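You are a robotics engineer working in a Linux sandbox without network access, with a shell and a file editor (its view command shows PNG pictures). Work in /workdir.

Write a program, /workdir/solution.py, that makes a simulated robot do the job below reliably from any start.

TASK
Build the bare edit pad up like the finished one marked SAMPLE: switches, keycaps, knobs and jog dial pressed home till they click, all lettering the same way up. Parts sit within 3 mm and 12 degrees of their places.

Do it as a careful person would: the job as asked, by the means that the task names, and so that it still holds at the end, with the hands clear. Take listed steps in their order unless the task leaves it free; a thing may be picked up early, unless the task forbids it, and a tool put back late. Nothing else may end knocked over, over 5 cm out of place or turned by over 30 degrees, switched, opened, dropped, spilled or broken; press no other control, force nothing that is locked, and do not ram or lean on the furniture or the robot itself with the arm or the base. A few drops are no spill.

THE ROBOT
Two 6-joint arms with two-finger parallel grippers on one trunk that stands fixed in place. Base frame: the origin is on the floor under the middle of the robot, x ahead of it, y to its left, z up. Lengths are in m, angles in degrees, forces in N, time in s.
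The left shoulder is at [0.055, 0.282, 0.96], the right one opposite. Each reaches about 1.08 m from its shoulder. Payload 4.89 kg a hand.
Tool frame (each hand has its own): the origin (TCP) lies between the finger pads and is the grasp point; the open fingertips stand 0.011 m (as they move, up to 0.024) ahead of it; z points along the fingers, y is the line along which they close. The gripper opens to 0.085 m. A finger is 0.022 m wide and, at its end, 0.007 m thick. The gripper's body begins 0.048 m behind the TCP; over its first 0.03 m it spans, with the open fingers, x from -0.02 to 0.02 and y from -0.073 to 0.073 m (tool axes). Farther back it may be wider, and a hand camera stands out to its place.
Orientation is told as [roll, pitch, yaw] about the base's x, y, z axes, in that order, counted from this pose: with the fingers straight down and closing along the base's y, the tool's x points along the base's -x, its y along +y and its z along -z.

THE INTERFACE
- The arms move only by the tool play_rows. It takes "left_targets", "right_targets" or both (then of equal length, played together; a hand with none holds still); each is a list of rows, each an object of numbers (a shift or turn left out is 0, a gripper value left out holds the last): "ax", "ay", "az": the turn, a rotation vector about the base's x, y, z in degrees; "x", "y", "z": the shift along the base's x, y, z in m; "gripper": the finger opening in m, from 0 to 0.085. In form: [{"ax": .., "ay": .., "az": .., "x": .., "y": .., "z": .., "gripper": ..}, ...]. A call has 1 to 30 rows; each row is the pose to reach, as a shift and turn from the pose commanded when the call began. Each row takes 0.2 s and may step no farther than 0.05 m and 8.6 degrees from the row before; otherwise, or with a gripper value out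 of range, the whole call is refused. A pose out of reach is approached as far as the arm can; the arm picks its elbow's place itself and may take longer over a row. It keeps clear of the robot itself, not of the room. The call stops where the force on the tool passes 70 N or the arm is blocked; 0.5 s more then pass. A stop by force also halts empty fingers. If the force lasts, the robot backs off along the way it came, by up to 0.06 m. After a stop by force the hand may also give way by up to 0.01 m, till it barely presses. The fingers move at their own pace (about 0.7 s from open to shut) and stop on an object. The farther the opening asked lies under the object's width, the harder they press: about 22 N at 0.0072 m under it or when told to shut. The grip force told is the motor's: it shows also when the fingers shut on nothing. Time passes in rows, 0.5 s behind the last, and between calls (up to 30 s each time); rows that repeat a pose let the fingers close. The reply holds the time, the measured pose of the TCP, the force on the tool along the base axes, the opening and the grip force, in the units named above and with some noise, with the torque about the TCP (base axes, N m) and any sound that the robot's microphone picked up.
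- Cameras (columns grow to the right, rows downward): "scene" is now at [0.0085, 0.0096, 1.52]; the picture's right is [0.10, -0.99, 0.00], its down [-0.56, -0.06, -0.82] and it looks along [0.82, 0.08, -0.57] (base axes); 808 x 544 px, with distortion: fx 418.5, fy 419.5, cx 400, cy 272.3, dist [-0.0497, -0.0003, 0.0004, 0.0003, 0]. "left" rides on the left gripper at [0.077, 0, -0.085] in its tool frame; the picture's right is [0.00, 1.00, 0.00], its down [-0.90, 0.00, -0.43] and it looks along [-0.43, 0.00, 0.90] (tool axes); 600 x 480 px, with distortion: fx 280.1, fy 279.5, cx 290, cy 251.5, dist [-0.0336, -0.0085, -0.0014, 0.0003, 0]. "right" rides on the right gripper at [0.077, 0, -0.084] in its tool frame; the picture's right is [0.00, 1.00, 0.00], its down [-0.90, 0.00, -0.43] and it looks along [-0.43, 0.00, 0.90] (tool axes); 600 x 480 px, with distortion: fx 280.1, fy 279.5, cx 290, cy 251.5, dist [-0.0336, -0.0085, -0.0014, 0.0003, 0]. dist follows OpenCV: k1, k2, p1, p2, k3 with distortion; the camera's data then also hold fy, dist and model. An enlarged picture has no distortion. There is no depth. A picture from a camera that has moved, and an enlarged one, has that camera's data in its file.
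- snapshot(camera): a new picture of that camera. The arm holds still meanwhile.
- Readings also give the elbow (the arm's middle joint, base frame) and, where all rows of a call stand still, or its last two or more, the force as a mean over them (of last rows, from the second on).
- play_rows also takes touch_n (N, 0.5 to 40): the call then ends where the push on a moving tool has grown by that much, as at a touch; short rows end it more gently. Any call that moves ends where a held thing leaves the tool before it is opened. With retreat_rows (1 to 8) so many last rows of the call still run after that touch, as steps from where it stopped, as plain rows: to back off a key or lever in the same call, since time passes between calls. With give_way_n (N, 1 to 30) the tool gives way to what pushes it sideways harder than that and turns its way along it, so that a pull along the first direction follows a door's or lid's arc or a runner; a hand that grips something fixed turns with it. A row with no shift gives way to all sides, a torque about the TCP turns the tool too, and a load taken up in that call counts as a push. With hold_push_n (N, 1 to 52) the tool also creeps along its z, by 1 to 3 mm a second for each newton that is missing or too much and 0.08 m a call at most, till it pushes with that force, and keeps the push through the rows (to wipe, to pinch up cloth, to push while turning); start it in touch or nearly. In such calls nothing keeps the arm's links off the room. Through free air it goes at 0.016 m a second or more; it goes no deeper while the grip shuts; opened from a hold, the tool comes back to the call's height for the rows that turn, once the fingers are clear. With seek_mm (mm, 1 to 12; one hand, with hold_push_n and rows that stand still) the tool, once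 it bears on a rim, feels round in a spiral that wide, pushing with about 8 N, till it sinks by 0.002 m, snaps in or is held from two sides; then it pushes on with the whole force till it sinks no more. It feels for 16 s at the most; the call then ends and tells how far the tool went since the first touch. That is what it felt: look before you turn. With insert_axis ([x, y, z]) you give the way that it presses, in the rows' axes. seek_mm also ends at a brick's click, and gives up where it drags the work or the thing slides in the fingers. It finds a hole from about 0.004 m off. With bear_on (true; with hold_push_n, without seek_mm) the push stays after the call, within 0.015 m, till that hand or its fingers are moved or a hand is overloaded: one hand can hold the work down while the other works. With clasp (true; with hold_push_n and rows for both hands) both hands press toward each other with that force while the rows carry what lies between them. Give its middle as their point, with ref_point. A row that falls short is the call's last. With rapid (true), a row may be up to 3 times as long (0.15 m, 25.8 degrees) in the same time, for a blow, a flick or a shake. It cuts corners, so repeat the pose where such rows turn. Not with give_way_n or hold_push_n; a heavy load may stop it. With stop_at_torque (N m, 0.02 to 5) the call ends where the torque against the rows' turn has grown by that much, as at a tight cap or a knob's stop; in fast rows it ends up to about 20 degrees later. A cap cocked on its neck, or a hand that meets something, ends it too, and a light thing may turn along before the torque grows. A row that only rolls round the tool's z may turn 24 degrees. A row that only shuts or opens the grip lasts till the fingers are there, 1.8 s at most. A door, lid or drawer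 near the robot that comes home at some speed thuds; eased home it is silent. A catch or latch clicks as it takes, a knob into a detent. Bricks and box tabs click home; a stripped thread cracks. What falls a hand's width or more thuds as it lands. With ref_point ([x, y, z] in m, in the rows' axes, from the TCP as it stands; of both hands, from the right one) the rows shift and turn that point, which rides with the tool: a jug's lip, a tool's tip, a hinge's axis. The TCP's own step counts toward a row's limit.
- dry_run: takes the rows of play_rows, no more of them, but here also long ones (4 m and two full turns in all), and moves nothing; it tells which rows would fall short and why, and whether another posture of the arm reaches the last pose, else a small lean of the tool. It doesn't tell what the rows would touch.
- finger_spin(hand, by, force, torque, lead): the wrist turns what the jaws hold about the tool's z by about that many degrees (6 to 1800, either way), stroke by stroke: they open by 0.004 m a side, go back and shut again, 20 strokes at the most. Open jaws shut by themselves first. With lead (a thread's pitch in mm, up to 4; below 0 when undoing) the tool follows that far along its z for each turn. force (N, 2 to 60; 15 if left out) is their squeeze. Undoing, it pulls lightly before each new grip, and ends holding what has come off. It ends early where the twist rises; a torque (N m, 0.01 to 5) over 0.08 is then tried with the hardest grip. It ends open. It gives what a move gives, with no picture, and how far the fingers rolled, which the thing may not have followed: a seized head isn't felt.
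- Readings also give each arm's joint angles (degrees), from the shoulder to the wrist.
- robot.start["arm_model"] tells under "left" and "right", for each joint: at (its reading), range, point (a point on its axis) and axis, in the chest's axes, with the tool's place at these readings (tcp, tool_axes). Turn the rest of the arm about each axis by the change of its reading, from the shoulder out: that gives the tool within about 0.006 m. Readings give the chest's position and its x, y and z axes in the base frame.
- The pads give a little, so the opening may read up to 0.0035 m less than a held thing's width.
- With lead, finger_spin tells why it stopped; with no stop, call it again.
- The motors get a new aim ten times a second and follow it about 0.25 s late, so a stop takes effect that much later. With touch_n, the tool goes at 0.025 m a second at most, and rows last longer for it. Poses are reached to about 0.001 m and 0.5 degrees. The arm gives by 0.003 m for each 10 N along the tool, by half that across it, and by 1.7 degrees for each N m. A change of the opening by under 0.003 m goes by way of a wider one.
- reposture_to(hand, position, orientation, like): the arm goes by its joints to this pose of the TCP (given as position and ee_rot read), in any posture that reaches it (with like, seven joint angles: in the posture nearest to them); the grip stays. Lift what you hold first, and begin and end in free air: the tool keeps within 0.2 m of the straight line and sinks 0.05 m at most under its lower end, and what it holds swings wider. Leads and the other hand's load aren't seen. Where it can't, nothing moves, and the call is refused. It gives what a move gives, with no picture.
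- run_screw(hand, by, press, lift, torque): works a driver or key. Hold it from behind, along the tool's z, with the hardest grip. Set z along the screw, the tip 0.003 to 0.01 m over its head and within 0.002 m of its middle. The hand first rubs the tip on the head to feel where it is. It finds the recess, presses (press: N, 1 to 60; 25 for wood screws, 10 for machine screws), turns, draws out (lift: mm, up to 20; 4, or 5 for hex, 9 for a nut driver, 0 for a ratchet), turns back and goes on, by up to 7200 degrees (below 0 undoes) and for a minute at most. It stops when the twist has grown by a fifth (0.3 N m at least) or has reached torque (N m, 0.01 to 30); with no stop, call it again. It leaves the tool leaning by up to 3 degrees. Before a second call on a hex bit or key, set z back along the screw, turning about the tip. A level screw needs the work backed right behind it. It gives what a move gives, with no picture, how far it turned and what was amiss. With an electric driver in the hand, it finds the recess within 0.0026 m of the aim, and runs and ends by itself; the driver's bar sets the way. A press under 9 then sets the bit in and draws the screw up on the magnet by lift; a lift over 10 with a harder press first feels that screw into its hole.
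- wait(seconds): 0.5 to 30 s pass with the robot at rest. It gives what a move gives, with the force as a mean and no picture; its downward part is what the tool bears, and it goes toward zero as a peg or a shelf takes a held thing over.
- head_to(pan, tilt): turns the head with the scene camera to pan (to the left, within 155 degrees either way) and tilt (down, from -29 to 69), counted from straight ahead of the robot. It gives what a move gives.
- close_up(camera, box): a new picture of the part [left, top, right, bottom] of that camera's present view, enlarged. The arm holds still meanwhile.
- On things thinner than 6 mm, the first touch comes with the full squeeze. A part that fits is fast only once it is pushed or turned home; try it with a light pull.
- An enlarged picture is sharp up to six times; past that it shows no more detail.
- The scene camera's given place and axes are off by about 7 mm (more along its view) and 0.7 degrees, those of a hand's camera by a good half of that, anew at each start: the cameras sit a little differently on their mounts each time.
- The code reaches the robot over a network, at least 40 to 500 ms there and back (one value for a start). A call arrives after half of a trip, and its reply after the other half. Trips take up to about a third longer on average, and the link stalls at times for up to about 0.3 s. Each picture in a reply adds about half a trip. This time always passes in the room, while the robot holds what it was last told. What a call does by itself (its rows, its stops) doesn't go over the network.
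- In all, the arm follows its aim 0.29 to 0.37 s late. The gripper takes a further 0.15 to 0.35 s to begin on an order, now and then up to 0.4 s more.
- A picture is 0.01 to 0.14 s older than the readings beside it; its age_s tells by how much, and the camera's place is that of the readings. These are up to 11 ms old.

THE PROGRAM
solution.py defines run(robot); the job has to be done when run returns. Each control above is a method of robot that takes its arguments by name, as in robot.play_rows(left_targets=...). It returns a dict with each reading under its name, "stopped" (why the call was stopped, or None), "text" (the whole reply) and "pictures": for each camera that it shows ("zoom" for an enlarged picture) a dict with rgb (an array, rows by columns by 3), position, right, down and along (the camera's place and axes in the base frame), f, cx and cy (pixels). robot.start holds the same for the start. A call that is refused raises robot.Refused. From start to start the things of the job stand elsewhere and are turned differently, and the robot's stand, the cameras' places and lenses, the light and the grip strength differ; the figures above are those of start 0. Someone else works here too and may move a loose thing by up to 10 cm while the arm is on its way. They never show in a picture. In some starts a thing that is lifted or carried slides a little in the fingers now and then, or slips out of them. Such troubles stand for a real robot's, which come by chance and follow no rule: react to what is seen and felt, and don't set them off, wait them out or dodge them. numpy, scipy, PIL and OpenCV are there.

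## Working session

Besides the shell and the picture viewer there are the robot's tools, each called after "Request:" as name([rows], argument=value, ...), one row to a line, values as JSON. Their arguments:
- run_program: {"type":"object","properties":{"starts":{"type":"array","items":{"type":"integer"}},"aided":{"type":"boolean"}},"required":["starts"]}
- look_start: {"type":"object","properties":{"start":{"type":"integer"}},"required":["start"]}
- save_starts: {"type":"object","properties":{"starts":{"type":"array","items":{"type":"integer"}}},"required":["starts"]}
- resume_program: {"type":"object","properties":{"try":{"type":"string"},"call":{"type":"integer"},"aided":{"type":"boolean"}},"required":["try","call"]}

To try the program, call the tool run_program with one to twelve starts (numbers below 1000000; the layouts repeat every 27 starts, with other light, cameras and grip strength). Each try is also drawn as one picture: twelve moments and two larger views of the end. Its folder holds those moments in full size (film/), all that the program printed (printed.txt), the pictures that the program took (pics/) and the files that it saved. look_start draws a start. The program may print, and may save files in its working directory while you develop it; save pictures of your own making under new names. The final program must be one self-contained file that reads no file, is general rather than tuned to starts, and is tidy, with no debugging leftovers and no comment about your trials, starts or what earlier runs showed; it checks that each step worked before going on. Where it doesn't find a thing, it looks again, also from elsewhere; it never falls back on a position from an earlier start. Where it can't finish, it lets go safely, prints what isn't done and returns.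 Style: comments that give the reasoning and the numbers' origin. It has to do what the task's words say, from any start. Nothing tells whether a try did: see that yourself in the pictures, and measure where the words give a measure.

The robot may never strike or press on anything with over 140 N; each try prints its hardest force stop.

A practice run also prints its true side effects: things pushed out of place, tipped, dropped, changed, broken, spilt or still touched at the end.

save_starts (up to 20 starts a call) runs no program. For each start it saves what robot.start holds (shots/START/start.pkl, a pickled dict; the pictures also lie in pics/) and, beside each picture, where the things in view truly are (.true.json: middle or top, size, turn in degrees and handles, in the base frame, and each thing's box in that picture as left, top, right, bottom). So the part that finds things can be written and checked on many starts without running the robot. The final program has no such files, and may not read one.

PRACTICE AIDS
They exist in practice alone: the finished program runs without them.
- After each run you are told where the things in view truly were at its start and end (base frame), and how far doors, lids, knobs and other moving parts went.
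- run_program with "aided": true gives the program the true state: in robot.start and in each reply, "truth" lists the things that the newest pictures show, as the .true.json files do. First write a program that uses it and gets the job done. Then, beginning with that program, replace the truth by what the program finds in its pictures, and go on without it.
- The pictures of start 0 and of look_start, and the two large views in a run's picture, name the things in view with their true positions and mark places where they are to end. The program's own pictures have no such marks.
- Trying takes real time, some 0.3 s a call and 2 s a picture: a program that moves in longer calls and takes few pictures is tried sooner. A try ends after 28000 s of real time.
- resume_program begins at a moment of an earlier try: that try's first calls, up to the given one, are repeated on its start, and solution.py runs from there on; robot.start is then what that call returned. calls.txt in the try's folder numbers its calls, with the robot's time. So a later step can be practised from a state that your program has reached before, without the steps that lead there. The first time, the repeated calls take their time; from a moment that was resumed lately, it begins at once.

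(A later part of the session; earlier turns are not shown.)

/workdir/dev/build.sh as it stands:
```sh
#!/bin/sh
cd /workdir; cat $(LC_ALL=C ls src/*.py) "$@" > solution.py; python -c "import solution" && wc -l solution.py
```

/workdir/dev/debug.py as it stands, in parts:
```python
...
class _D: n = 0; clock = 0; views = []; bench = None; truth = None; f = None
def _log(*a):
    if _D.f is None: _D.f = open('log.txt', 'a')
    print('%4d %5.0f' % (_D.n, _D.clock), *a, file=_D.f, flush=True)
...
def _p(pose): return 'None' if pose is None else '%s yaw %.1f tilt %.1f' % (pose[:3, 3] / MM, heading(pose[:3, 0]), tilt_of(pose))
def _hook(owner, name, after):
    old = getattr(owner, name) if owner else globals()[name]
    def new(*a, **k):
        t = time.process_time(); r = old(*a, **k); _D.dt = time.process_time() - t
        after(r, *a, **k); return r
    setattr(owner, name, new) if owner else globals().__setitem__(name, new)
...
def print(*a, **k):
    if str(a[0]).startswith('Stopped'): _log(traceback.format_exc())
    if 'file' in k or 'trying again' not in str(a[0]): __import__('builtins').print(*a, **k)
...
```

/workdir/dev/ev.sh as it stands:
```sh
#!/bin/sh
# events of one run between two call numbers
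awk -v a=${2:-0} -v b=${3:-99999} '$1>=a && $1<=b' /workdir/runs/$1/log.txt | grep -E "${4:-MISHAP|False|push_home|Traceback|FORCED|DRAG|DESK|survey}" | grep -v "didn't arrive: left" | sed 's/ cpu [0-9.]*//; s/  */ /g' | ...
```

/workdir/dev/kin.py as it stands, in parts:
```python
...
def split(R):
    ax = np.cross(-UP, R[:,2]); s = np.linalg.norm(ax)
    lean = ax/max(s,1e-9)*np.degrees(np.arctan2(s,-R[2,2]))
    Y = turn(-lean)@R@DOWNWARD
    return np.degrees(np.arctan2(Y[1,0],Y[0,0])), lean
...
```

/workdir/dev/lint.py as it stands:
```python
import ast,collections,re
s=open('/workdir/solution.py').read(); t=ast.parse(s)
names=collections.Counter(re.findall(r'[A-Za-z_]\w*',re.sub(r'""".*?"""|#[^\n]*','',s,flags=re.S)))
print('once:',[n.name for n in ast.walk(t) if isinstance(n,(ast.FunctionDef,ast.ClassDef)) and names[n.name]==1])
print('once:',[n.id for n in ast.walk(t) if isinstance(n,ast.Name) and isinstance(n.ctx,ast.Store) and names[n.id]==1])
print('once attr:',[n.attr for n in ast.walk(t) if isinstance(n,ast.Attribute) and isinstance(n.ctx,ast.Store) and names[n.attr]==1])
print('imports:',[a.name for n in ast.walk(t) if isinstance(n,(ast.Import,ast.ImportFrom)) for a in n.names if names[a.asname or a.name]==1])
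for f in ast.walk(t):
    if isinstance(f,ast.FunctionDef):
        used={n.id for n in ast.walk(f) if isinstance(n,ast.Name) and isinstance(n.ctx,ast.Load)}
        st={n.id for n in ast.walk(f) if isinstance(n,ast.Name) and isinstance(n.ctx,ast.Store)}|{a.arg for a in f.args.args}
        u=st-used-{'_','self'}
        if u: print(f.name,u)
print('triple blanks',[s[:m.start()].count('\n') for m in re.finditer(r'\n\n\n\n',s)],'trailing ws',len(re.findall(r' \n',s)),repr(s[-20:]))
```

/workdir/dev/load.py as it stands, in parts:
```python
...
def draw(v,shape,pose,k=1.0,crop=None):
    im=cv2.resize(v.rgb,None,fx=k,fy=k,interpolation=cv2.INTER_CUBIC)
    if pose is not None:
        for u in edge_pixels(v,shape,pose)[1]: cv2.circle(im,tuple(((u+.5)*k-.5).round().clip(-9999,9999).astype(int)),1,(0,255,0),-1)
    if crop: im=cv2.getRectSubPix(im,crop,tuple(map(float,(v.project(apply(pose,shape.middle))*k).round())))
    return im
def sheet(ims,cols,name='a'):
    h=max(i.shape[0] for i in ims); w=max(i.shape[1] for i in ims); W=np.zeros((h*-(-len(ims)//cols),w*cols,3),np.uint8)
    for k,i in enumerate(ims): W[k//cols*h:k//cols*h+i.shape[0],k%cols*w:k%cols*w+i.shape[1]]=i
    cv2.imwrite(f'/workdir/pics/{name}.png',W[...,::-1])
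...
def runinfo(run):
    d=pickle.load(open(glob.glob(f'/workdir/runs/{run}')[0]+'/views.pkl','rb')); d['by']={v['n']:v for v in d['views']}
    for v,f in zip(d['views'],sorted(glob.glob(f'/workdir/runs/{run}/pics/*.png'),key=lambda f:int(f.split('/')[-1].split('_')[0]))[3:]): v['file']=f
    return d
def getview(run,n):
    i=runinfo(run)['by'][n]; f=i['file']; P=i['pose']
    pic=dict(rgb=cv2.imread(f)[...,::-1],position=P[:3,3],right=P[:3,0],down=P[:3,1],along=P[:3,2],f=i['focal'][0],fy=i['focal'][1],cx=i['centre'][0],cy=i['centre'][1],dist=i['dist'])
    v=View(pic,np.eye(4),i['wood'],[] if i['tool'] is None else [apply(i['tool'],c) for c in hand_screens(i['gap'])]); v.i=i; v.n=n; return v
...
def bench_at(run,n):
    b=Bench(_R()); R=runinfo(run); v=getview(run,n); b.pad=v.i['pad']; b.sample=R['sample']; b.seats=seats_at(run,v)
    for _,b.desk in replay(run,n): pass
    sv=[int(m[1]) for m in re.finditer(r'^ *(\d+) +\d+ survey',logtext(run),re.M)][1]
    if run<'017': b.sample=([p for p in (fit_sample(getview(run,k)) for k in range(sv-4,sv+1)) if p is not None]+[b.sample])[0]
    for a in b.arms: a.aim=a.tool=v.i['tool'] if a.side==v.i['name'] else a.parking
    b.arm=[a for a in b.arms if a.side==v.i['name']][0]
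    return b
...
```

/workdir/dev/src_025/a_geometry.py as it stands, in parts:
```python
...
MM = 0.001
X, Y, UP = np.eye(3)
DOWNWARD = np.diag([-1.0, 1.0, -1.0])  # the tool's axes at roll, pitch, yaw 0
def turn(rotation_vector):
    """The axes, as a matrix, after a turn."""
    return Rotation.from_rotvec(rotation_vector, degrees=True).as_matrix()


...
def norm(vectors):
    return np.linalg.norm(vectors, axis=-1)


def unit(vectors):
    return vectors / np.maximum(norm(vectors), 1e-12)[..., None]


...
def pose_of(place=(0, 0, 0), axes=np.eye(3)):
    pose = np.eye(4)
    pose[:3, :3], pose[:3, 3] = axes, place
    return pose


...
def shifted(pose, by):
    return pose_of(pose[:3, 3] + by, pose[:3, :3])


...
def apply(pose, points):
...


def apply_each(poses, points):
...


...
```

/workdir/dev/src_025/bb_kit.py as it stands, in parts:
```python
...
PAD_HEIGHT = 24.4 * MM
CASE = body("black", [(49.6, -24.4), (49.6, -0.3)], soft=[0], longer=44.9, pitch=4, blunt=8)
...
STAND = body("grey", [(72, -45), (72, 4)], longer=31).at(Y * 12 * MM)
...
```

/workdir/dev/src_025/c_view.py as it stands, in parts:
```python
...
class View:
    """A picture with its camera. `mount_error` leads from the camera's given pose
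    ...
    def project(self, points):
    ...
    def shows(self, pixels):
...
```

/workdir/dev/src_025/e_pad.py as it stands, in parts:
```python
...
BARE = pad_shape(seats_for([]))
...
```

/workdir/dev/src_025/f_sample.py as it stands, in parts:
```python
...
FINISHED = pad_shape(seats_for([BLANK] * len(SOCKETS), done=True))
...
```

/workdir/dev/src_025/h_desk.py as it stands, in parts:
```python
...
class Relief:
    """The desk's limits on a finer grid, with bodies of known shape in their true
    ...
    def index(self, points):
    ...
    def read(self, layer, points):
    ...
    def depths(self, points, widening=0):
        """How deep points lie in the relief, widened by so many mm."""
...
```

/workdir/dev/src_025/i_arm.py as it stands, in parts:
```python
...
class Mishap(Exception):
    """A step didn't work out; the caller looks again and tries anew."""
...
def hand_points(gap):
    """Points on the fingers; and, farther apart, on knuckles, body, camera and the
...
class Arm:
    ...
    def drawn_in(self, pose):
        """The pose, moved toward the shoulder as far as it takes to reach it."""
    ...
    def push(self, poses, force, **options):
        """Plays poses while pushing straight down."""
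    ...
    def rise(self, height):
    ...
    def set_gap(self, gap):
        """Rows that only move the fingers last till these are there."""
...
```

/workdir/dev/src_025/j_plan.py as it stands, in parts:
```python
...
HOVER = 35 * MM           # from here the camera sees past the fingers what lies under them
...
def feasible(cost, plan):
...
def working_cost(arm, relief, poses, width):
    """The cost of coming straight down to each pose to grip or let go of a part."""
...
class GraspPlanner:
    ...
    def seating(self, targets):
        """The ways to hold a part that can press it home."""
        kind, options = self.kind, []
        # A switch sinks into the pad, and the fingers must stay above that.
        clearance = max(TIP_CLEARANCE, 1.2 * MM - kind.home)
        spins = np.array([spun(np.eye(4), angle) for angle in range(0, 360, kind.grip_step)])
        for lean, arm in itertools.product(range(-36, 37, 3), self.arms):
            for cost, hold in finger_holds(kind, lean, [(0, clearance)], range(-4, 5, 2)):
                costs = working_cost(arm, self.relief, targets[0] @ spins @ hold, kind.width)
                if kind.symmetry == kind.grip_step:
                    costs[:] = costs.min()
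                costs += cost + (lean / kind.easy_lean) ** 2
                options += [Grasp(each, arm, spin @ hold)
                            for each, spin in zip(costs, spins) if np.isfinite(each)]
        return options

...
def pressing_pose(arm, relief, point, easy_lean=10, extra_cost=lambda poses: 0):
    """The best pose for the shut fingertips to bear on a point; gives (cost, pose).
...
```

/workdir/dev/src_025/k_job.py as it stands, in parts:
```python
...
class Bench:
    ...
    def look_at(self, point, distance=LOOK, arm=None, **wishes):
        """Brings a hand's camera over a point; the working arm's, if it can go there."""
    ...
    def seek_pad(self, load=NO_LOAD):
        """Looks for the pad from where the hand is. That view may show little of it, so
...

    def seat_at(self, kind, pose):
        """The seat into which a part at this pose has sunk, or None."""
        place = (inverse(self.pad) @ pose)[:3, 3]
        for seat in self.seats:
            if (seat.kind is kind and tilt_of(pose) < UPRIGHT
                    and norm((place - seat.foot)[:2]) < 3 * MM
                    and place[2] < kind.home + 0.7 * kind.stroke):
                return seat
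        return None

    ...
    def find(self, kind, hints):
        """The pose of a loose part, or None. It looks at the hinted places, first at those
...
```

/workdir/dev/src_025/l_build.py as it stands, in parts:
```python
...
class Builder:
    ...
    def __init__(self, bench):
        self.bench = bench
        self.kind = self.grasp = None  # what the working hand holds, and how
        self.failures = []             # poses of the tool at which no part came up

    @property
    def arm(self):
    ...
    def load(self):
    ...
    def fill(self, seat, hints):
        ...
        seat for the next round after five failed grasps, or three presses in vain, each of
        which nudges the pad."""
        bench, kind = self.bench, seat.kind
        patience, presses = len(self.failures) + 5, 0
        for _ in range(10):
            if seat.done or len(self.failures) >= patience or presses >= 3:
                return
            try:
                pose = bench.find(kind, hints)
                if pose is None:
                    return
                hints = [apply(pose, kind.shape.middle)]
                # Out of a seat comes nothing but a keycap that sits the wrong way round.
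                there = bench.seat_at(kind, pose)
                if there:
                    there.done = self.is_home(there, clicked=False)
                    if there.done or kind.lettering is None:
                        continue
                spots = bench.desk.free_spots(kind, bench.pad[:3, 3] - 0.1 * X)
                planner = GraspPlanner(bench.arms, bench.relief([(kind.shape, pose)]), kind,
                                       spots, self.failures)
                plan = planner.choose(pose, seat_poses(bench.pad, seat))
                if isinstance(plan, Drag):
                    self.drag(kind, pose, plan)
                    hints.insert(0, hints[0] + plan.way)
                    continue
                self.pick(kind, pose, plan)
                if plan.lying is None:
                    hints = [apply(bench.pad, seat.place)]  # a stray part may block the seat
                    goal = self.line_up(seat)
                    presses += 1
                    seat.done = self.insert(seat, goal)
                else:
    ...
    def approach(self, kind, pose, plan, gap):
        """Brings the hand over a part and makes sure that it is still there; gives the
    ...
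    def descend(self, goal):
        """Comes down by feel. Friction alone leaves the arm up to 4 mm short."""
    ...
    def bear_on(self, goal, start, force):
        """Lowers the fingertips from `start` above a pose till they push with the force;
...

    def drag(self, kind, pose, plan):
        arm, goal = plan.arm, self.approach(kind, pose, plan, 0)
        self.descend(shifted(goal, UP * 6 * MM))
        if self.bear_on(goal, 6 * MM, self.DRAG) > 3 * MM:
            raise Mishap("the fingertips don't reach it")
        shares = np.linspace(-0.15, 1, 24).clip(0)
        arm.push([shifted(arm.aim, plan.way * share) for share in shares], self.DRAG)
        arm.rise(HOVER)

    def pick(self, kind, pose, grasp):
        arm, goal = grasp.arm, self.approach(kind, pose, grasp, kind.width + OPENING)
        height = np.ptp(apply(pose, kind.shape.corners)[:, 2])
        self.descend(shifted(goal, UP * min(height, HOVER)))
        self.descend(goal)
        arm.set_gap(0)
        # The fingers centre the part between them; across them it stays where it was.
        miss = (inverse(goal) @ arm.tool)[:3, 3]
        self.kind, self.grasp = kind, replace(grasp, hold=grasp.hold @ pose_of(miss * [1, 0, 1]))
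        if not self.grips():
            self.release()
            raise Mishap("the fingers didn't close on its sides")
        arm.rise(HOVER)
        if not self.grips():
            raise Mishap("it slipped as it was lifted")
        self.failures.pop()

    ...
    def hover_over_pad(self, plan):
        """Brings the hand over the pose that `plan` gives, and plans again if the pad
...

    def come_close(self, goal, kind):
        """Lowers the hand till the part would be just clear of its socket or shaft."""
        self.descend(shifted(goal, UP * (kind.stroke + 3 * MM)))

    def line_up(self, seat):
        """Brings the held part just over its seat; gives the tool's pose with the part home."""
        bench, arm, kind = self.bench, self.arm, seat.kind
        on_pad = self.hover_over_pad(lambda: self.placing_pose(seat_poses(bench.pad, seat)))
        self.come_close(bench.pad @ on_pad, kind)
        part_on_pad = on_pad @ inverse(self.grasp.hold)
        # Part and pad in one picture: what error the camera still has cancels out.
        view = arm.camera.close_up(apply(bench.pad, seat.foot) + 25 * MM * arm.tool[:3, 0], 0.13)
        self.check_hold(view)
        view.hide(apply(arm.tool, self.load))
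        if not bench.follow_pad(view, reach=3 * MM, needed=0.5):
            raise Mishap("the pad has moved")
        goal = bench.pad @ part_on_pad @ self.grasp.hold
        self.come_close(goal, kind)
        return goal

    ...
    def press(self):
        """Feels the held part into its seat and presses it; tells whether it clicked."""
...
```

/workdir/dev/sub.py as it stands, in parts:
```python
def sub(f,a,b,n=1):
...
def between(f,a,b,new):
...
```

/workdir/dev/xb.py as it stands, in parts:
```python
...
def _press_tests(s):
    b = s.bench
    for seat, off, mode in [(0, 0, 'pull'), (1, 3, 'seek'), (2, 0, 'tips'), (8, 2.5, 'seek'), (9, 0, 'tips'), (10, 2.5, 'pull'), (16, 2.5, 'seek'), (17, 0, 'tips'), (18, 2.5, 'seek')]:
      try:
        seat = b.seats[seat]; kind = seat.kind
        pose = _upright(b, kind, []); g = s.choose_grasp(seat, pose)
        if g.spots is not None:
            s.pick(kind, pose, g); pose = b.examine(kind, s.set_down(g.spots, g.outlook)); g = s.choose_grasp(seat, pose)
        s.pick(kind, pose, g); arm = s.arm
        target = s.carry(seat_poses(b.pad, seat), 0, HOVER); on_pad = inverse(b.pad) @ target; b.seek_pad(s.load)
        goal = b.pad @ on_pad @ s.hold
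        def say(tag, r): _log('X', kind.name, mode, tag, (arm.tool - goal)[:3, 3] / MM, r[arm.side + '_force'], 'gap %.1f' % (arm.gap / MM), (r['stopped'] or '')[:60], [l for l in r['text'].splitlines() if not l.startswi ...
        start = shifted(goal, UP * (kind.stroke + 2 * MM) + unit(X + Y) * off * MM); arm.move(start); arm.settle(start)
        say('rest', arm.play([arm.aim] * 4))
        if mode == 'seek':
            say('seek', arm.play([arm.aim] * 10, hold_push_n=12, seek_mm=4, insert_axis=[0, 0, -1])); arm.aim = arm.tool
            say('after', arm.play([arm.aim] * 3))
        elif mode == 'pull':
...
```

```bash
cd /workdir && cat > /tmp/e.py <<'EOF'
exec(open('/workdir/dev/sub.py').read())
sub('j_plan', '''                costs = working_cost(arm, self.relief, targets[0] @ spins @ hold, kind.width)
''', '''                poses = targets[0] @ spins @ hold
                costs = working_cost(arm, self.relief, poses, kind.width)
                # On the pad the relief is exact, and a finger on a neighbour stops the press.
                fingers = apply_each(poses, hand_points(kind.width)[0])
                costs[self.relief.depths(fingers).max(-1) > 2 * MM] = np.inf
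''')
sub('k_job', '''    def seat_at(self, kind, pose):
''', '''    def way_into_reach(self, longest):
        """The shift of the pad that lets an upright hand hover over all unfinished keys, cut
        short where the desk isn't free. The TCP then stands some 70 mm over the pad."""
        poses = [pose_of(apply(self.pad, seat.place + UP * 70 * MM), DOWNWARD)
                 for seat in self.seats if seat.under and not seat.done]
        ways = [min(((arm.drawn_in(pose) - pose)[:3, 3] for arm in self.arms), key=norm)
                for pose in poses]
        wanted = max(ways, key=norm, default=np.zeros(3))
        relief = Relief(self.desk, [(STAND + FINISHED, self.sample)], [(CASE, self.pad)])
        skirt = apply(self.pad, CASE.edges[:, :3]) - UP * (PAD_HEIGHT - 5 * MM)
        way, step = np.zeros(3), unit(wanted) * MM
        while norm(way) < min(norm(wanted), longest) and relief.depths(skirt + way).max() < 0:
            way += step
        return way

    def seat_at(self, kind, pose):
''')
sub('l_build', '''        self.failures = []             # poses of the tool at which no part came up
''', '''        self.failures = []             # poses of the tool at which no part came up
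        self.leeway = 42 * MM          # for moving the pad; with nudges, under the 5 cm allowed
''')
sub('l_build', '''            try:
                pose = bench.find(kind, hints)
''', '''            try:
                self.bring_pad_in_reach()
                pose = bench.find(kind, hints)
''')
sub('l_build', '''                    self.drag(kind, pose, plan)
''', '''                    self.drag(self.approach(kind, pose, plan, 0), plan.way, self.DRAG)
''')
between('l_build', '    def drag(self, kind, pose, plan):', '    def pick(self, kind, pose, grasp):', '''    def drag(self, goal, way, force):
        """Bears on a thing with the fingertips at a pose, and draws it along a way."""
        self.descend(shifted(goal, UP * 6 * MM))
        if self.bear_on(goal, 6 * MM, self.DRAG) > 3 * MM:
            raise Mishap("the fingertips don't reach it")
        shares = np.linspace(-0.15, 1, 24).clip(0)
        self.arm.push([shifted(self.arm.aim, way * share) for share in shares], force)
        self.arm.rise(HOVER)

    def bring_pad_in_reach(self):
        """Between fitted keys the fingers must close across the row, and then the hand can't
        lean outward; leaning along the row gains but 15 mm. A pad that stands farther off
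        is drawn nearer by the free strip between its keys and its dial."""
        way = self.bench.way_into_reach(self.leeway)
        if norm(way) > 17 * MM:
            self.leeway -= norm(way)
            self.bench.look_at(self.bench.pad[:3, 3])
            self.drag(self.point_at(18 * MM * X), way, self.PRESS)
            self.bench.seek_pad()

''')
sub('l_build', '''    def come_close(self, goal, kind):
''', '''    def point_at(self, place):
        """Brings the shut fingertips over a place in the pad's frame; gives the tool's
        pose with them on it."""
        bench, arm = self.bench, self.arm
        arm.set_gap(0)
        on_pad = self.hover_over_pad(
            lambda: feasible(*pressing_pose(arm, bench.relief(), apply(bench.pad, place))))
        return bench.pad @ on_pad

    def come_close(self, goal, kind):
''')
sub('l_build', '''        bench, arm, kind = self.bench, self.arm, seat.kind
        top = seat.foot + 2 * kind.shape.middle
        arm.set_gap(0)
        on_pad = self.hover_over_pad(
            lambda: feasible(*pressing_pose(arm, bench.relief(), apply(bench.pad, top))))
        goal = bench.pad @ on_pad
        self.come_close(goal, kind)
        height = self.bear_on(goal, kind.stroke + 3 * MM, self.PRESS)
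        arm.rise(HOVER)
''', '''        kind = seat.kind
        goal = self.point_at(seat.foot + 2 * kind.shape.middle)
        self.come_close(goal, kind)
        height = self.bear_on(goal, kind.stroke + 3 * MM, self.PRESS)
        self.arm.rise(HOVER)
''')
EOF
cat dev/sub.py; python /tmp/e.py; sed -n '/def bear_on/,/def grips/p' src/l_build.py
```

```text
def sub(f,a,b,n=1):
    p='/workdir/src/'+f if '/' not in f else '/workdir/'+f
    s=open(p).read(); assert s.count(a)>=1,(f,a); assert n==0 or s.count(a)==n,(f,a,s.count(a)); open(p,'w').write(s.replace(a,b))
def between(f,a,b,new):
    p='/workdir/src/'+f if '/' not in f else '/workdir/'+f
    s=open(p).read(); i=s.index(a); j=s.index(b,i+1) if b else len(s); open(p,'w').write(s[:i]+new+s[j:])
    def bear_on(self, goal, start, force):
        """Lowers the fingertips from `start` above a pose till they push with the force;
        gives their height over it. The arm gives by up to 0.7 mm for each newton."""
        heights = np.arange(start - 2 * MM, -(3 + 0.7 * force) * MM, -2 * MM)
        self.arm.play([shifted(goal, UP * height) for height in heights], touch_n=force)
        return (self.arm.tool - goal)[2, 3]

    def drag(self, kind, pose, plan):
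        arm, goal = plan.arm, self.approach(kind, pose, plan, 0)
        self.descend(shifted(goal, UP * 6 * MM))
        if self.bear_on(goal, 6 * MM, self.DRAG) > 3 * MM:
            raise Mishap("the fingertips don't reach it")
        shares = np.linspace(-0.15, 1, 24).clip(0)
        arm.push([shifted(arm.aim, plan.way * share) for share in shares], self.DRAG)
        arm.rise(HOVER)

    def pick(self, kind, pose, grasp):
        arm, goal = grasp.arm, self.approach(kind, pose, grasp, kind.width + OPENING)
        height = np.ptp(apply(pose, kind.shape.corners)[:, 2])
        self.descend(shifted(goal, UP * min(height, HOVER)))
        self.descend(goal)
        arm.set_gap(0)
        # The fingers centre the part between them; across them it stays where it was.
        miss = (inverse(goal) @ arm.tool)[:3, 3]
        self.kind, self.grasp = kind, replace(grasp, hold=grasp.hold @ pose_of(miss * [1, 0, 1]))
        if not self.grips():
            self.release()
            raise Mishap("the fingers didn't close on its sides")
        arm.rise(HOVER)
        if not self.grips():
            raise Mishap("it slipped as it was lifted")
        self.failures.pop()

    def grips(self):Traceback (most recent call last):
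  File "/tmp/e.py", line 2, in <module>
    sub('j_plan', '''                costs = working_cost(arm, self.relief, targets[0] @ spins @ hold, kind.width)
    ~~~^^^^^^^^^^^^^^^^^^^^^^^^^^^^^^^^^^^^^^^^^^^^^^^^^^^^^^^^^^^^^^^^^^^^^^^^^^^^^^^^^^^^^^^^^^^^^^^^^^^^^^^^^^^
    ''', '''                poses = targets[0] @ spins @ hold
    ^^^^^^^^^^^^^^^^^^^^^^^^^^^^^^^^^^^^^^^^^^^^^^^^^^^^^^^^^
    ...<3 lines>...
                    costs[self.relief.depths(fingers).max(-1) > 2 * MM] = np.inf
                    ^^^^^^^^^^^^^^^^^^^^^^^^^^^^^^^^^^^^^^^^^^^^^^^^^^^^^^^^^^^^
    ''')
    ^^^^
  File "<string>", line 3, in sub
FileNotFoundError: [Errno 2] No such file or directory: '/workdir/src/j_plan'
```

```bash
cd /workdir && sed -i -E "s/\('(j_plan|k_job|l_build)'/('\1.py'/" /tmp/e.py && python /tmp/e.py && cat dev/debug.py - > dev/debug_far.py <<'EOF'
DROP_RATE = {'cap': 0}
_hook(Bench, 'way_into_reach', lambda r, s, l: norm(r) > 0.011 and _log('  way', r / MM, 'leeway %.0f' % (l / MM), 'cpu %.2f' % _D.dt))
_hook(Arm, 'push', lambda r, s, p, f, **k: k or _log('  DRAGGED', (s.tool - p[0])[:3, 3] / MM, r[s.side + '_force'], r['stopped']))
_old_fill = Builder.fill
def _fill(s, seat, hints):
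    b = s.bench
    if 'truth' in b.robot.start and not hasattr(_D, 'pushed') and b.seats.index(seat) >= (9 if b.pad[1, 3] > .12 else 0):
        _D.pushed = True; b.look_at(b.pad[:3, 3]); s.drag(s.point_at(18 * MM * X), np.array([.033, -.012 if b.pad[1, 3] > .12 else 0, 0]), s.PRESS); b.seek_pad(); _log('PUSHED AWAY', _p(b.pad))
    return _old_fill(s, seat, hints)
Builder.fill = _fill
EOF
dev/build.sh && python dev/lint.py; awk 'length>100' src/*.py; dev/build.sh dev/debug_far.py; export OMP_NUM_THREADS=1; cat > dev/treach3.py <<'EOF'
exec(open('/workdir/dev/load.py').read())
for run in ('022_start122','022_start127','022_start131','023_start134','023_start138'):
    R=runinfo(run); n=[v['n'] for v in R['views'] if v['name']!='scene' and v['done'] and sum(v['done'])>=1][0]
    b=bench_at(run,n); t=time.time(); w=b.way_into_reach(.042); print(run,w/MM,time.time()-t)
    for a in b.arms: a.base=a.base-X*.033
    print('   ',b.way_into_reach(.042)/MM)
EOF
python dev/treach3.py; python dev/treach.py | cut -c1-110
```

```text
2301 solution.py
once: ['run', '__add__']
once: []
once attr: []
imports: []
triple blanks [] trailing ws 0 ' pad is built up.")\n'
2413 solution.py
022_start122 [-9.38  3.46  0.  ] 0.02398848533630371
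    [-20.73   7.36   0.  ]
022_start127 [-9.86 -4.88  0.  ] 0.013685464859008789
    [-24.38 -11.61   0.  ]
022_start131 [-6.57  2.42  0.  ] 0.023057937622070312
    [-6.6   2.34  0.  ]
023_start134 [-10.32   3.8    0.  ] 0.021472454071044922
    [-28.27  10.03   0.  ]
023_start138 [0. 0. 0.] 0.028229713439941406
    [-15.55   3.77   0.  ]
[894.9  99.5 803.9] yaw -90.2 tilt 0.0
0 -0.05 blu  1.0 l lean  3 row | ora  5.4 l lean  9     | pur  7.6 l lean 12     | whi 11.1 l lean 18     | kn
0.015 -0.05 blu  3.2 l lean  6 row | ora 11.2 l lean 18     | pur 13.0 l lean 21     | whi 16.7 l lean 27     
0.025 -0.05 blu  3.6 l lean  6 row | ora 14.9 l lean 24     | pur 18.6 l lean 30     | whi 20.7 l lean 33     
0.033 -0.05 blu  5.4 l lean  9 row | ora 20.6 l lean 33     | pur 22.9 l lean 36     | none | kno  2.1 l lean 
0.045 -0.05 blu  7.3 l lean 12 row | none | none | none | kno  2.7 l lean 24     | kno  5.3 l lean 30     | jo
0.06 -0.05 blu  9.3 l lean 15 row | none | none | none | kno  3.4 l lean 24     | kno  6.7 l lean 36     | jog
0 0 blu  0.2 l lean  0     | ora  0.5 l lean  0     | pur  1.3 l lean  3     | whi  3.6 l lean  6     | kno  0
0.015 0 blu  0.9 l lean  3 row | ora  4.8 l lean  6     | pur  7.6 l lean 12     | whi 11.1 l lean 18     | kn
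0.025 0 blu  1.4 l lean  3 row | ora  9.5 l lean 15     | pur 12.9 l lean 21     | whi 14.8 l lean 24     | kn
0.033 0 blu  3.2 l lean  6 row | ora 14.2 l lean 21     | pur 16.7 l lean 27     | whi 18.7 l lean 30     | kn
0.045 0 blu  5.2 l lean  9 row | ora 22.9 l lean 36     | none | none | kno  1.8 l lean 18     | kno  2.7 l le
0.06 0 blu  7.3 l lean 12 row | none | none | none | kno  2.4 l lean 21     | kno  3.5 l lean 24     | jog  1.
```

Request:
run_program(starts=[149], aided=false)

```text
start 149: the program ran to its end; ended at 1081 s after 814 calls; force stops 0; side effects: none; picture: runs/026_start149/film.png
truly, at the start (base frame, m): bare edit pad middle [0.895, 0.1, 0.798], turned -90.0 degrees; key switch middle [0.907, 0.266, 0.787], turned -107.0 degrees; rec keycap middle [0.831, -0.055, 0.786], turned -97.0 degrees; key switch middle [0.787, 0.297, 0.787], turned -65.0 degrees; play keycap middle [0.786, -0.223, 0.786], turned 95.0 degrees; key switch middle [0.774, 0.387, 0.787], turned 32.0 degrees; stop keycap middle [0.833, -0.185, 0.786], turned 114.0 degrees; key switch middle [0.943, 0.226, 0.787], turned 28.0 degrees; loop keycap middle [0.806, 0.078, 0.786], turned 142.0 degrees; key switch middle [0.807, 0.183, 0.787], turned -145.0 degrees; undo keycap middle [0.773, -0.007, 0.786], turned -173.0 degrees; key switch middle [0.875, 0.431, 0.787], turned -101.0 degrees; mark keycap middle [0.991, -0.01, 0.786], turned -133.0 degrees; key switch middle [0.767, 0.189, 0.787], turned 106.0 degrees; solo keycap middle [0.786, -0.103, 0.786], turned -63.0 degrees; key switch middle [0.981, 0.37, 0.787], turned -49.0 degrees
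truly, at the end (base frame, m): bare edit pad middle [0.895, 0.1, 0.798], turned -90.0 degrees; key switch middle [0.875, 0.127, 0.807], turned 180.0 degrees; rec keycap middle [0.874, 0.173, 0.817], turned -91.0 degrees; key switch middle [0.875, 0.104, 0.807], turned 0.0 degrees; play keycap middle [0.874, 0.15, 0.817], turned -90.0 degrees; key switch middle [0.874, 0.173, 0.807], turned 0.0 degrees; stop keycap middle [0.875, 0.127, 0.817], turned -90.0 degrees; key switch middle [0.915, 0.105, 0.807], turned -89.0 degrees; loop keycap middle [0.875, 0.104, 0.817], turned -91.0 degrees; key switch middle [0.914, 0.151, 0.807], turned -90.0 degrees; undo keycap middle [0.914, 0.174, 0.817], turned -91.0 degrees; mark keycap middle [0.914, 0.151, 0.817], turned -90.0 degrees; key switch middle [0.914, 0.174, 0.807], turned 90.0 degrees; solo keycap middle [0.915, 0.128, 0.817], turned -90.0 degrees; key switch middle [0.915, 0.128, 0.807], turned -180.0 degrees; save keycap middle [0.915, 0.105, 0.817], turned -90.0 degrees
The pad is built up.
```

```bash
cd /workdir && dev/ev.sh 026_start149 0 99999 "MISHAP|False|push_home|Traceback|DRAG|way|SEAT|moved \[ *-?[0-9][0-9]" 150
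```

```text
 87 116 SEAT 0 switch True
 120 155 SEAT 1 switch True
 148 191 SEAT 2 switch True
 167 219 MISHAP the arm didn't arrive: stopped in row 8 (left hand): the held thing left the tool; the commanded pose is now the measured one
 210 282 SEAT 3 switch True
 245 326 SEAT 4 switch True
 275 368 SEAT 5 switch True
 310 410 SEAT 6 switch True
 355 470 SEAT 7 switch True
 355 470 way [-10.3 3.8 0. ] leeway 42
 384 508 SEAT 8 blue keycap True
 441 584 SEAT 9 orange keycap True
 441 584 way [-10.3 3.8 0. ] leeway 42
 474 626 SEAT 10 purple keycap True
 503 663 SEAT 11 white keycap True
 534 702 SEAT 12 red keycap True
 591 789 SEAT 13 green keycap True
 653 879 SEAT 14 black keycap True
 680 914 SEAT 15 yellow keycap True
 712 953 SEAT 16 knob True
 744 996 SEAT 17 knob True
 776 1044 SEAT 18 jog dial True
```

Request:
run_program(starts=[122,145], aided=true)

```text
start 122: the program ran to its end; ended at 1480 s after 1027 calls; force stops 0; side effects: none; picture: runs/027_start122/film.png
truly, at the start (base frame, m): bare edit pad middle [0.895, 0.1, 0.798], turned -90.0 degrees; key switch middle [0.907, 0.266, 0.787], turned -107.0 degrees; rec keycap middle [0.831, -0.055, 0.786], turned -97.0 degrees; key switch middle [0.787, 0.297, 0.787], turned -65.0 degrees; play keycap middle [0.786, -0.223, 0.786], turned 95.0 degrees; key switch middle [0.774, 0.387, 0.787], turned 32.0 degrees; stop keycap middle [0.833, -0.185, 0.786], turned 114.0 degrees; key switch middle [0.943, 0.226, 0.787], turned 28.0 degrees; loop keycap middle [0.806, 0.078, 0.786], turned 142.0 degrees; key switch middle [0.807, 0.183, 0.787], turned -145.0 degrees; undo keycap middle [0.773, -0.007, 0.786], turned -173.0 degrees; key switch middle [0.875, 0.431,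 0.787], turned -101.0 degrees; mark keycap middle [0.991, -0.01, 0.786], turned -133.0 degrees; key switch middle [0.767, 0.189, 0.787], turned 106.0 degrees; solo keycap middle [0.786, -0.103, 0.786], turned -63.0 degrees; key switch middle [0.981, 0.37, 0.787], turned -49.0 degrees
truly, at the end (base frame, m): bare edit pad middle [0.897, 0.059, 0.798], turned -91.0 degrees; key switch middle [0.877, 0.087, 0.807], turned 180.0 degrees; rec keycap middle [0.878, 0.133, 0.817], turned -90.0 degrees; key switch middle [0.877, 0.064, 0.807], turned 180.0 degrees; play keycap middle [0.877, 0.11, 0.817], turned -91.0 degrees; stop keycap middle [0.877, 0.087, 0.817], turned -91.0 degrees; loop keycap middle [0.877, 0.064, 0.817], turned -91.0 degrees; key switch middle [0.878, 0.133, 0.807], turned 180.0 degrees; undo keycap middle [0.918, 0.133, 0.817], turned -91.0 degrees; key switch middle [0.917, 0.087, 0.807], turned -91.0 degrees; mark keycap middle [0.917, 0.11, 0.817], turned -90.0 degrees; key switch middle [0.877, 0.11, 0.807], turned 180.0 degrees; solo keycap middle [0.917, 0.087, 0.817], turned -90.0 degrees; key switch middle [0.917, 0.064, 0.807], turned -91.0 degrees; save keycap middle [0.917, 0.064, 0.817], turned -90.0 degrees; small pad knob middle [0.925, 0.023, 0.814], turned 153.0 degrees
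The pad is built up.

start 145: the program ran to its end; ended at 1652 s after 1175 calls; force stops 0; side effects: none; picture: runs/027_start145/film.png
truly, at the start (base frame, m): bare edit pad middle [0.895, 0.15, 0.798], turned -90.0 degrees; key switch middle [0.947, 0.379, 0.787], turned -162.0 degrees; rec keycap middle [0.796, 0.168, 0.786], turned -174.0 degrees; key switch middle [0.824, 0.265, 0.787], turned -41.0 degrees; play keycap middle [0.831, 0.007, 0.786], turned 130.0 degrees; key switch middle [0.892, 0.555, 0.787], turned -7.0 degrees; stop keycap middle [0.875, -0.13, 0.786], turned -87.0 degrees; key switch middle [0.779, 0.049, 0.787], turned 12.0 degrees; loop keycap middle [0.997, 0.254, 0.786], turned -118.0 degrees; key switch middle [0.804, 0.49, 0.787], turned 141.0 degrees; undo keycap middle [0.984, -0.246, 0.786], turned 163.0 degrees; key switch middle [0.78, 0.223, 0.787], turned 83.0 degrees; mark keycap middle [0.926, -0.272, 0.786], turned 5.0 degrees; key switch middle [0.99, 0.167, 0.787], turned 120.0 degrees; solo keycap middle [0.817, -0.037, 0.786], turned -31.0 degrees; key switch middle [0.811, 0.129, 0.787], turned -106.0 degrees
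truly, at the end (base frame, m): bare edit pad middle [0.9, 0.146, 0.798], turned -87.0 degrees; key switch middle [0.919, 0.152, 0.807], turned -87.0 degrees; rec keycap middle [0.876, 0.219, 0.817], turned -87.0 degrees; play keycap middle [0.877, 0.196, 0.817], turned -87.0 degrees; stop keycap middle [0.878, 0.173, 0.817], turned -87.0 degrees; loop keycap middle [0.879, 0.15, 0.817], turned -87.0 degrees; undo keycap middle [1.026, -0.164, 0.786], turned 163.0 degrees; mark keycap middle [0.917, 0.198, 0.817], turned -87.0 degrees; solo keycap middle [0.918, 0.175, 0.817], turned -87.0 degrees; key switch middle [0.916, 0.221, 0.807], turned -87.0 degrees; save keycap middle [0.919, 0.152, 0.817], turned -87.0 degrees; small pad knob middle [0.932, 0.074, 0.814], turned -100.0 degrees; small pad knob middle [0.93, 0.112, 0.814], turned 6.0 degrees; jog dial middle [0.885, 0.09, 0.814], turned -123.0 degrees; a two piano key middle [0.636, -0.567, 0.67], turned to -0.0 degrees (shut 0.0, open 3.0); g two piano key middle [0.636, -0.542, 0.67], turned to -0.0 degrees (shut 0.0, open 3.0)
truly, parts that move: a two piano key turns from 0 (shut) to 3 (open) degrees: -0 at the start, -0 to -0 on the way, -0 at the end; g two piano key turns from 0 (shut) to 3 (open) degrees: -0 at the start, -0 to -0 on the way, -0 at the end
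Not done: blue keycap
```

```bash
cd /workdir && for s in 122 145; do echo == $s; dev/ev.sh 027_start$s 0 99999 "MISHAP|False|push_home|Traceback|DRAG| way |PUSHED|moved \[ *-?[0-9][0-9]" 150; done; export OMP_NUM_THREADS=1; python - <<'EOF'
exec(open('/workdir/dev/load.py').read())
import json
fs=sorted(glob.glob('runs/025_start149/pics/*_left.png'),key=lambda f:int(f.split('/')[-1].split('_')[0]))[1:30]
ims=[]
pad=pose_of([.895,.1,.8044],turn(UP*-90))
for f in fs:
    j=json.load(open(f[:-3]+'json')); j['rgb']=cv2.imread(f)[...,::-1]; v=View(j)
    if v.shows(v.project(pad[:3,3])[None])[0]:
        im=draw(v,BARE,pad,.6); cv2.putText(im,f.split('/')[-1],(2,14),0,.5,(0,255,255),1); ims.append(im)
sheet(ims[:15],5)
EOF
```

```text
== 122
 68 104 DRAGGED [31. -0.7 0.3] [-5.8, -0.2, 9.1] None
 71 106 PUSHED AWAY [896.6 58.8 804. ] yaw -90.5 tilt 0.0
 71 106 way [-15.7 6.5 0. ] leeway 42
 108 153 way [-23.1 9.6 0. ] leeway 42
 119 174 DRAGGED [-19.8 8.8 -0.2] [6.1, -3.5, 12.3] None
 153 220 way [-16.6 6.9 0. ] leeway 17
 164 240 DRAGGED [-13.5 5.2 0. ] [5.9, -2.3, 11.9] None
 536 744 MISHAP the arm didn't arrive: stopped in row 9 (left hand): the held thing left the tool; the commanded pose is now the measured one
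 591 851 MISHAP it is no longer where it was
 648 950 MISHAP the hand was stopped on its way down
 657 959 grasp white keycap left DRAG [-26. -15. 0.] slant 5 lean 96 tip [-10. 6.3 10.3] stretch 0.739 roll -140 clash 0.0
 664 975 DRAGGED [-25.7 -14.5 -0.3] [1.1, 0.4, 2.1] None
1019 1469 push_home knob True
== 145
 366 487 push_home switch True
 375 504 grasp blue keycap right DRAG [-48. 0. 0.] slant 15 lean 15 tip [-6.5 -7.1 14. ] stretch 0.780 roll 28 clash 3.7
 382 517 MISHAP it is no longer where it was
 399 533 grasp blue keycap right DRAG [ 0. 15. 0.] slant 25 lean 25 tip [-6.2 -6.6 15.6] stretch 0.799 roll 23 clash 77.7
 401 541 MISHAP the hand was stopped on its way down
 410 551 grasp blue keycap right DRAG [ -0. -15. 0.] slant 25 lean 25 tip [-8.6 -2.7 15.6] stretch 0.800 roll -7 clash 85.9
 412 560 MISHAP the hand was stopped on its way down
 421 570 grasp blue keycap right DRAG [ 0. 15. 0.] slant 25 lean 25 tip [-6.2 -6.6 15.6] stretch 0.799 roll 23 clash 77.3
 423 579 MISHAP the hand was stopped on its way down
 432 588 grasp blue keycap right DRAG [ -0. -15. 0.] slant 25 lean 25 tip [-8.6 -2.7 15.6] stretch 0.800 roll -7 clash 86.1
 434 598 MISHAP the hand was stopped on its way down
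 435 599 SEAT 8 blue keycap False
 446 624 DRAGGED [29.9 -8.8 0.2] [-9.8, 3.3, 13.0] None
 452 632 PUSHED AWAY [898.7 146.4 804.6] yaw -87.5 tilt 0.0
 693 958 push_home green keycap True
 774 1071 grasp yellow keycap left DRAG [-48. 0. 0.] slant 20 lean 20 tip [-8. 4.9 14.8] stretch 0.787 roll -147 clash 0.0
 783 1088 DRAGGED [-48.7 0.4 -0.1] [0.9, 0.1, 3.8] None
 991 1369 grasp blue keycap right DRAG [ 0. 15. 0.] slant 25 lean 25 tip [-6.2 -6.6 15.6] stretch 0.799 roll 23 clash 73.3
 993 1378 MISHAP the hand was stopped on its way down
1002 1387 grasp blue keycap right DRAG [ 0. 15. 0.] slant 25 lean 25 tip [-6.2 -6.6 15.6] stretch 0.799 roll 23 clash 73.2
1004 1396 MISHAP the hand was stopped on its way down
1013 1405 grasp blue keycap right DRAG [ 15. -26. 0.] slant 25 lean 25 tip [-8.6 -2.7 15.6] stretch 0.800 roll -7 clash 89.5
1015 1415 MISHAP the hand was stopped on its way down
1024 1429 grasp blue keycap right DRAG [ 0. 15. 0.] slant 25 lean 25 tip [-6.1 -6.7 15.6] stretch 0.799 roll 23 clash 73.2
1026 1435 MISHAP the hand was stopped on its way down
1035 1445 grasp blue keycap right DRAG [ 15. -26. 0.] slant 25 lean 25 tip [-8.6 -2.7 15.6] stretch 0.800 roll -7 clash 85.2
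1037 1455 MISHAP the hand was stopped on its way down
1038 1456 SEAT 8 blue keycap False
1090 1522 grasp blue keycap right DRAG [ 0. 15. 0.] slant 25 lean 25 tip [-6.1 -6.6 15.6] stretch 0.799 roll 23 clash 73.2
1092 1528 MISHAP the hand was stopped on its way down
1101 1538 grasp blue keycap right DRAG [ 15. -26. 0.] slant 25 lean 25 tip [-8.6 -2.7 15.6] stretch 0.800 roll -7 clash 85.4
1103 1547 MISHAP the hand was stopped on its way down
1112 1561 grasp blue keycap right DRAG [ 0. 15. 0.] slant 25 lean 25 tip [-6.1 -6.7 15.6] stretch 0.799 roll 23 clash 73.2
1114 1567 MISHAP the hand was stopped on its way down
1123 1577 grasp blue keycap right DRAG [ 15. -26. 0.] slant 25 lean 25 tip [-8.6 -2.6 15.6] stretch 0.800 roll -7 clash 85.2
1125 1586 MISHAP the hand was stopped on its way down
1134 1601 grasp blue keycap right DRAG [ 0. 15. 0.] slant 25 lean 25 tip [-6.1 -6.6 15.6] stretch 0.799 roll 23 clash 73.3
1136 1607 MISHAP the hand was stopped on its way down
1137 1608 SEAT 8 blue keycap False
```

View /workdir/pics/a.png

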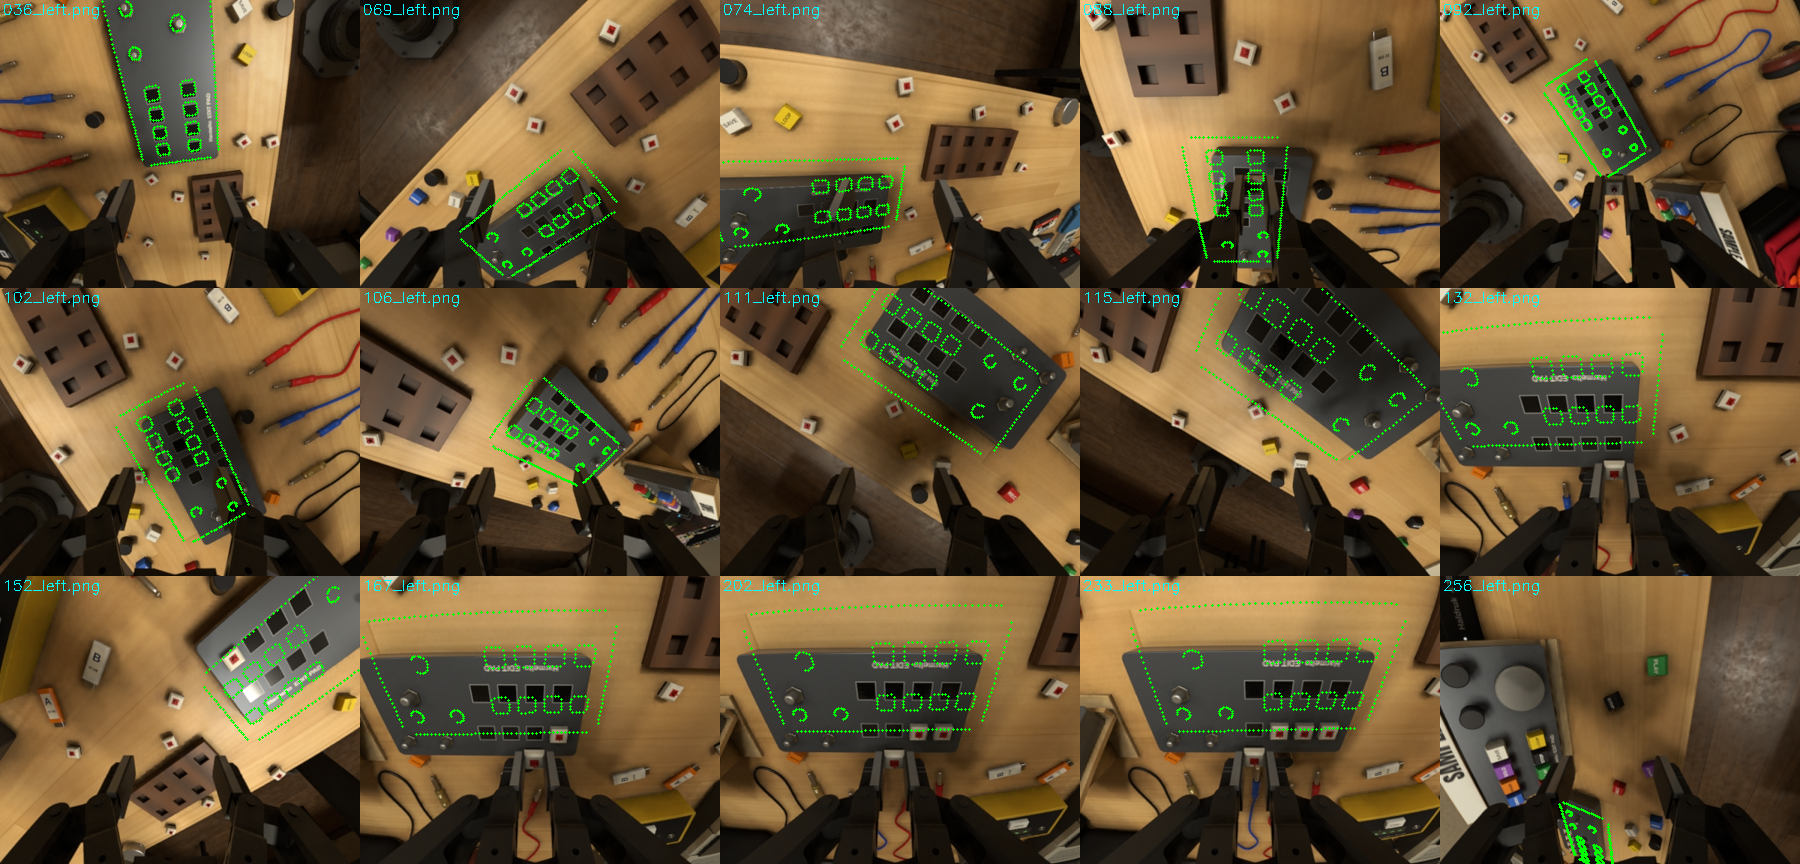

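```bash
cd /workdir && export OMP_NUM_THREADS=1; grep -E "sample" runs/027_start145/log.txt; dev/ev.sh 027_start145 366 412 . 170; python - <<'EOF'
exec(open('/workdir/dev/load.py').read())
run='027_start145'; R=runinfo(run); ims=[]
for i in R['views']:
    if 366<i['n']<=402:
        v=getview(run,i['n']); im=cv2.resize(v.rgb,(470,376)); cv2.putText(im,str(i['n']),(2,14),0,.5,(0,255,255),1); ims.append(im)
sheet(ims,4)
EOF
```

```text
  11     8 sample [939.7 -71.5 859.8] yaw -92.7 tilt 62.5 ['blu', 'ora', 'pur', 'whi', 'red', 'gre', 'bla', 'yel']
 366 487 push_home switch True
 366 487 home switch True 357 q 0.90 [-0.4 0. 0. ] yaw 0.2 tilt 0.0
 366 487 SEAT 7 switch True
 375 504 id blue keycap [371, 375] [ 983.3 -246.1 785.9] -> blue keycap q 1.01 [ 983.8 -245.7 780.2] yaw 162.5 tilt 0.0 0.88 0.13 0.64 0.12
 375 504 grasp blue keycap right DRAG [-48. 0. 0.] slant 15 lean 15 tip [-6.5 -7.1 14. ] stretch 0.780 roll 28 clash 3.7
 380 516 settle [ 1.1 -0.7 -3.5] -> [-1. 0.8 -0.1] 3 rot [ 0.1 0. -0.3]
 382 517 MISHAP it is no longer where it was
 386 521 truth undo keycap [1026. -164. 786.] 163.0 0
 387 521 nothing blue keycap [ 983.8 -245.7 785.9]
 391 526 nothing blue keycap [1077.8 -0.1 788.2]
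 399 533 id blue keycap [395, 399] [1025.3 -165.1 785.9] -> blue keycap q 0.98 [1026.2 -164.1 780.2] yaw 163.2 tilt 0.0 0.89 0.14 0.65 0.11
 399 533 grasp blue keycap right DRAG [ 0. 15. 0.] slant 25 lean 25 tip [-6.2 -6.6 15.6] stretch 0.799 roll 23 clash 77.7
 401 541 ! play_rows stopped in row 1 (right hand): the force on the tool changed by as muc []
 401 541 MISHAP the hand was stopped on its way down
 410 551 id blue keycap [406, 410] [1024.7 -165.6 788.9] -> blue keycap q 0.97 [1026.1 -164.2 780.2] yaw 162.8 tilt 0.0 0.89 0.14 0.64 0.11
 410 551 grasp blue keycap right DRAG [ -0. -15. 0.] slant 25 lean 25 tip [-8.6 -2.7 15.6] stretch 0.800 roll -7 clash 85.9
 412 560 ! play_rows stopped in row 1 (right hand): the force on the tool changed by as muc []
 412 560 MISHAP the hand was stopped on its way down
```

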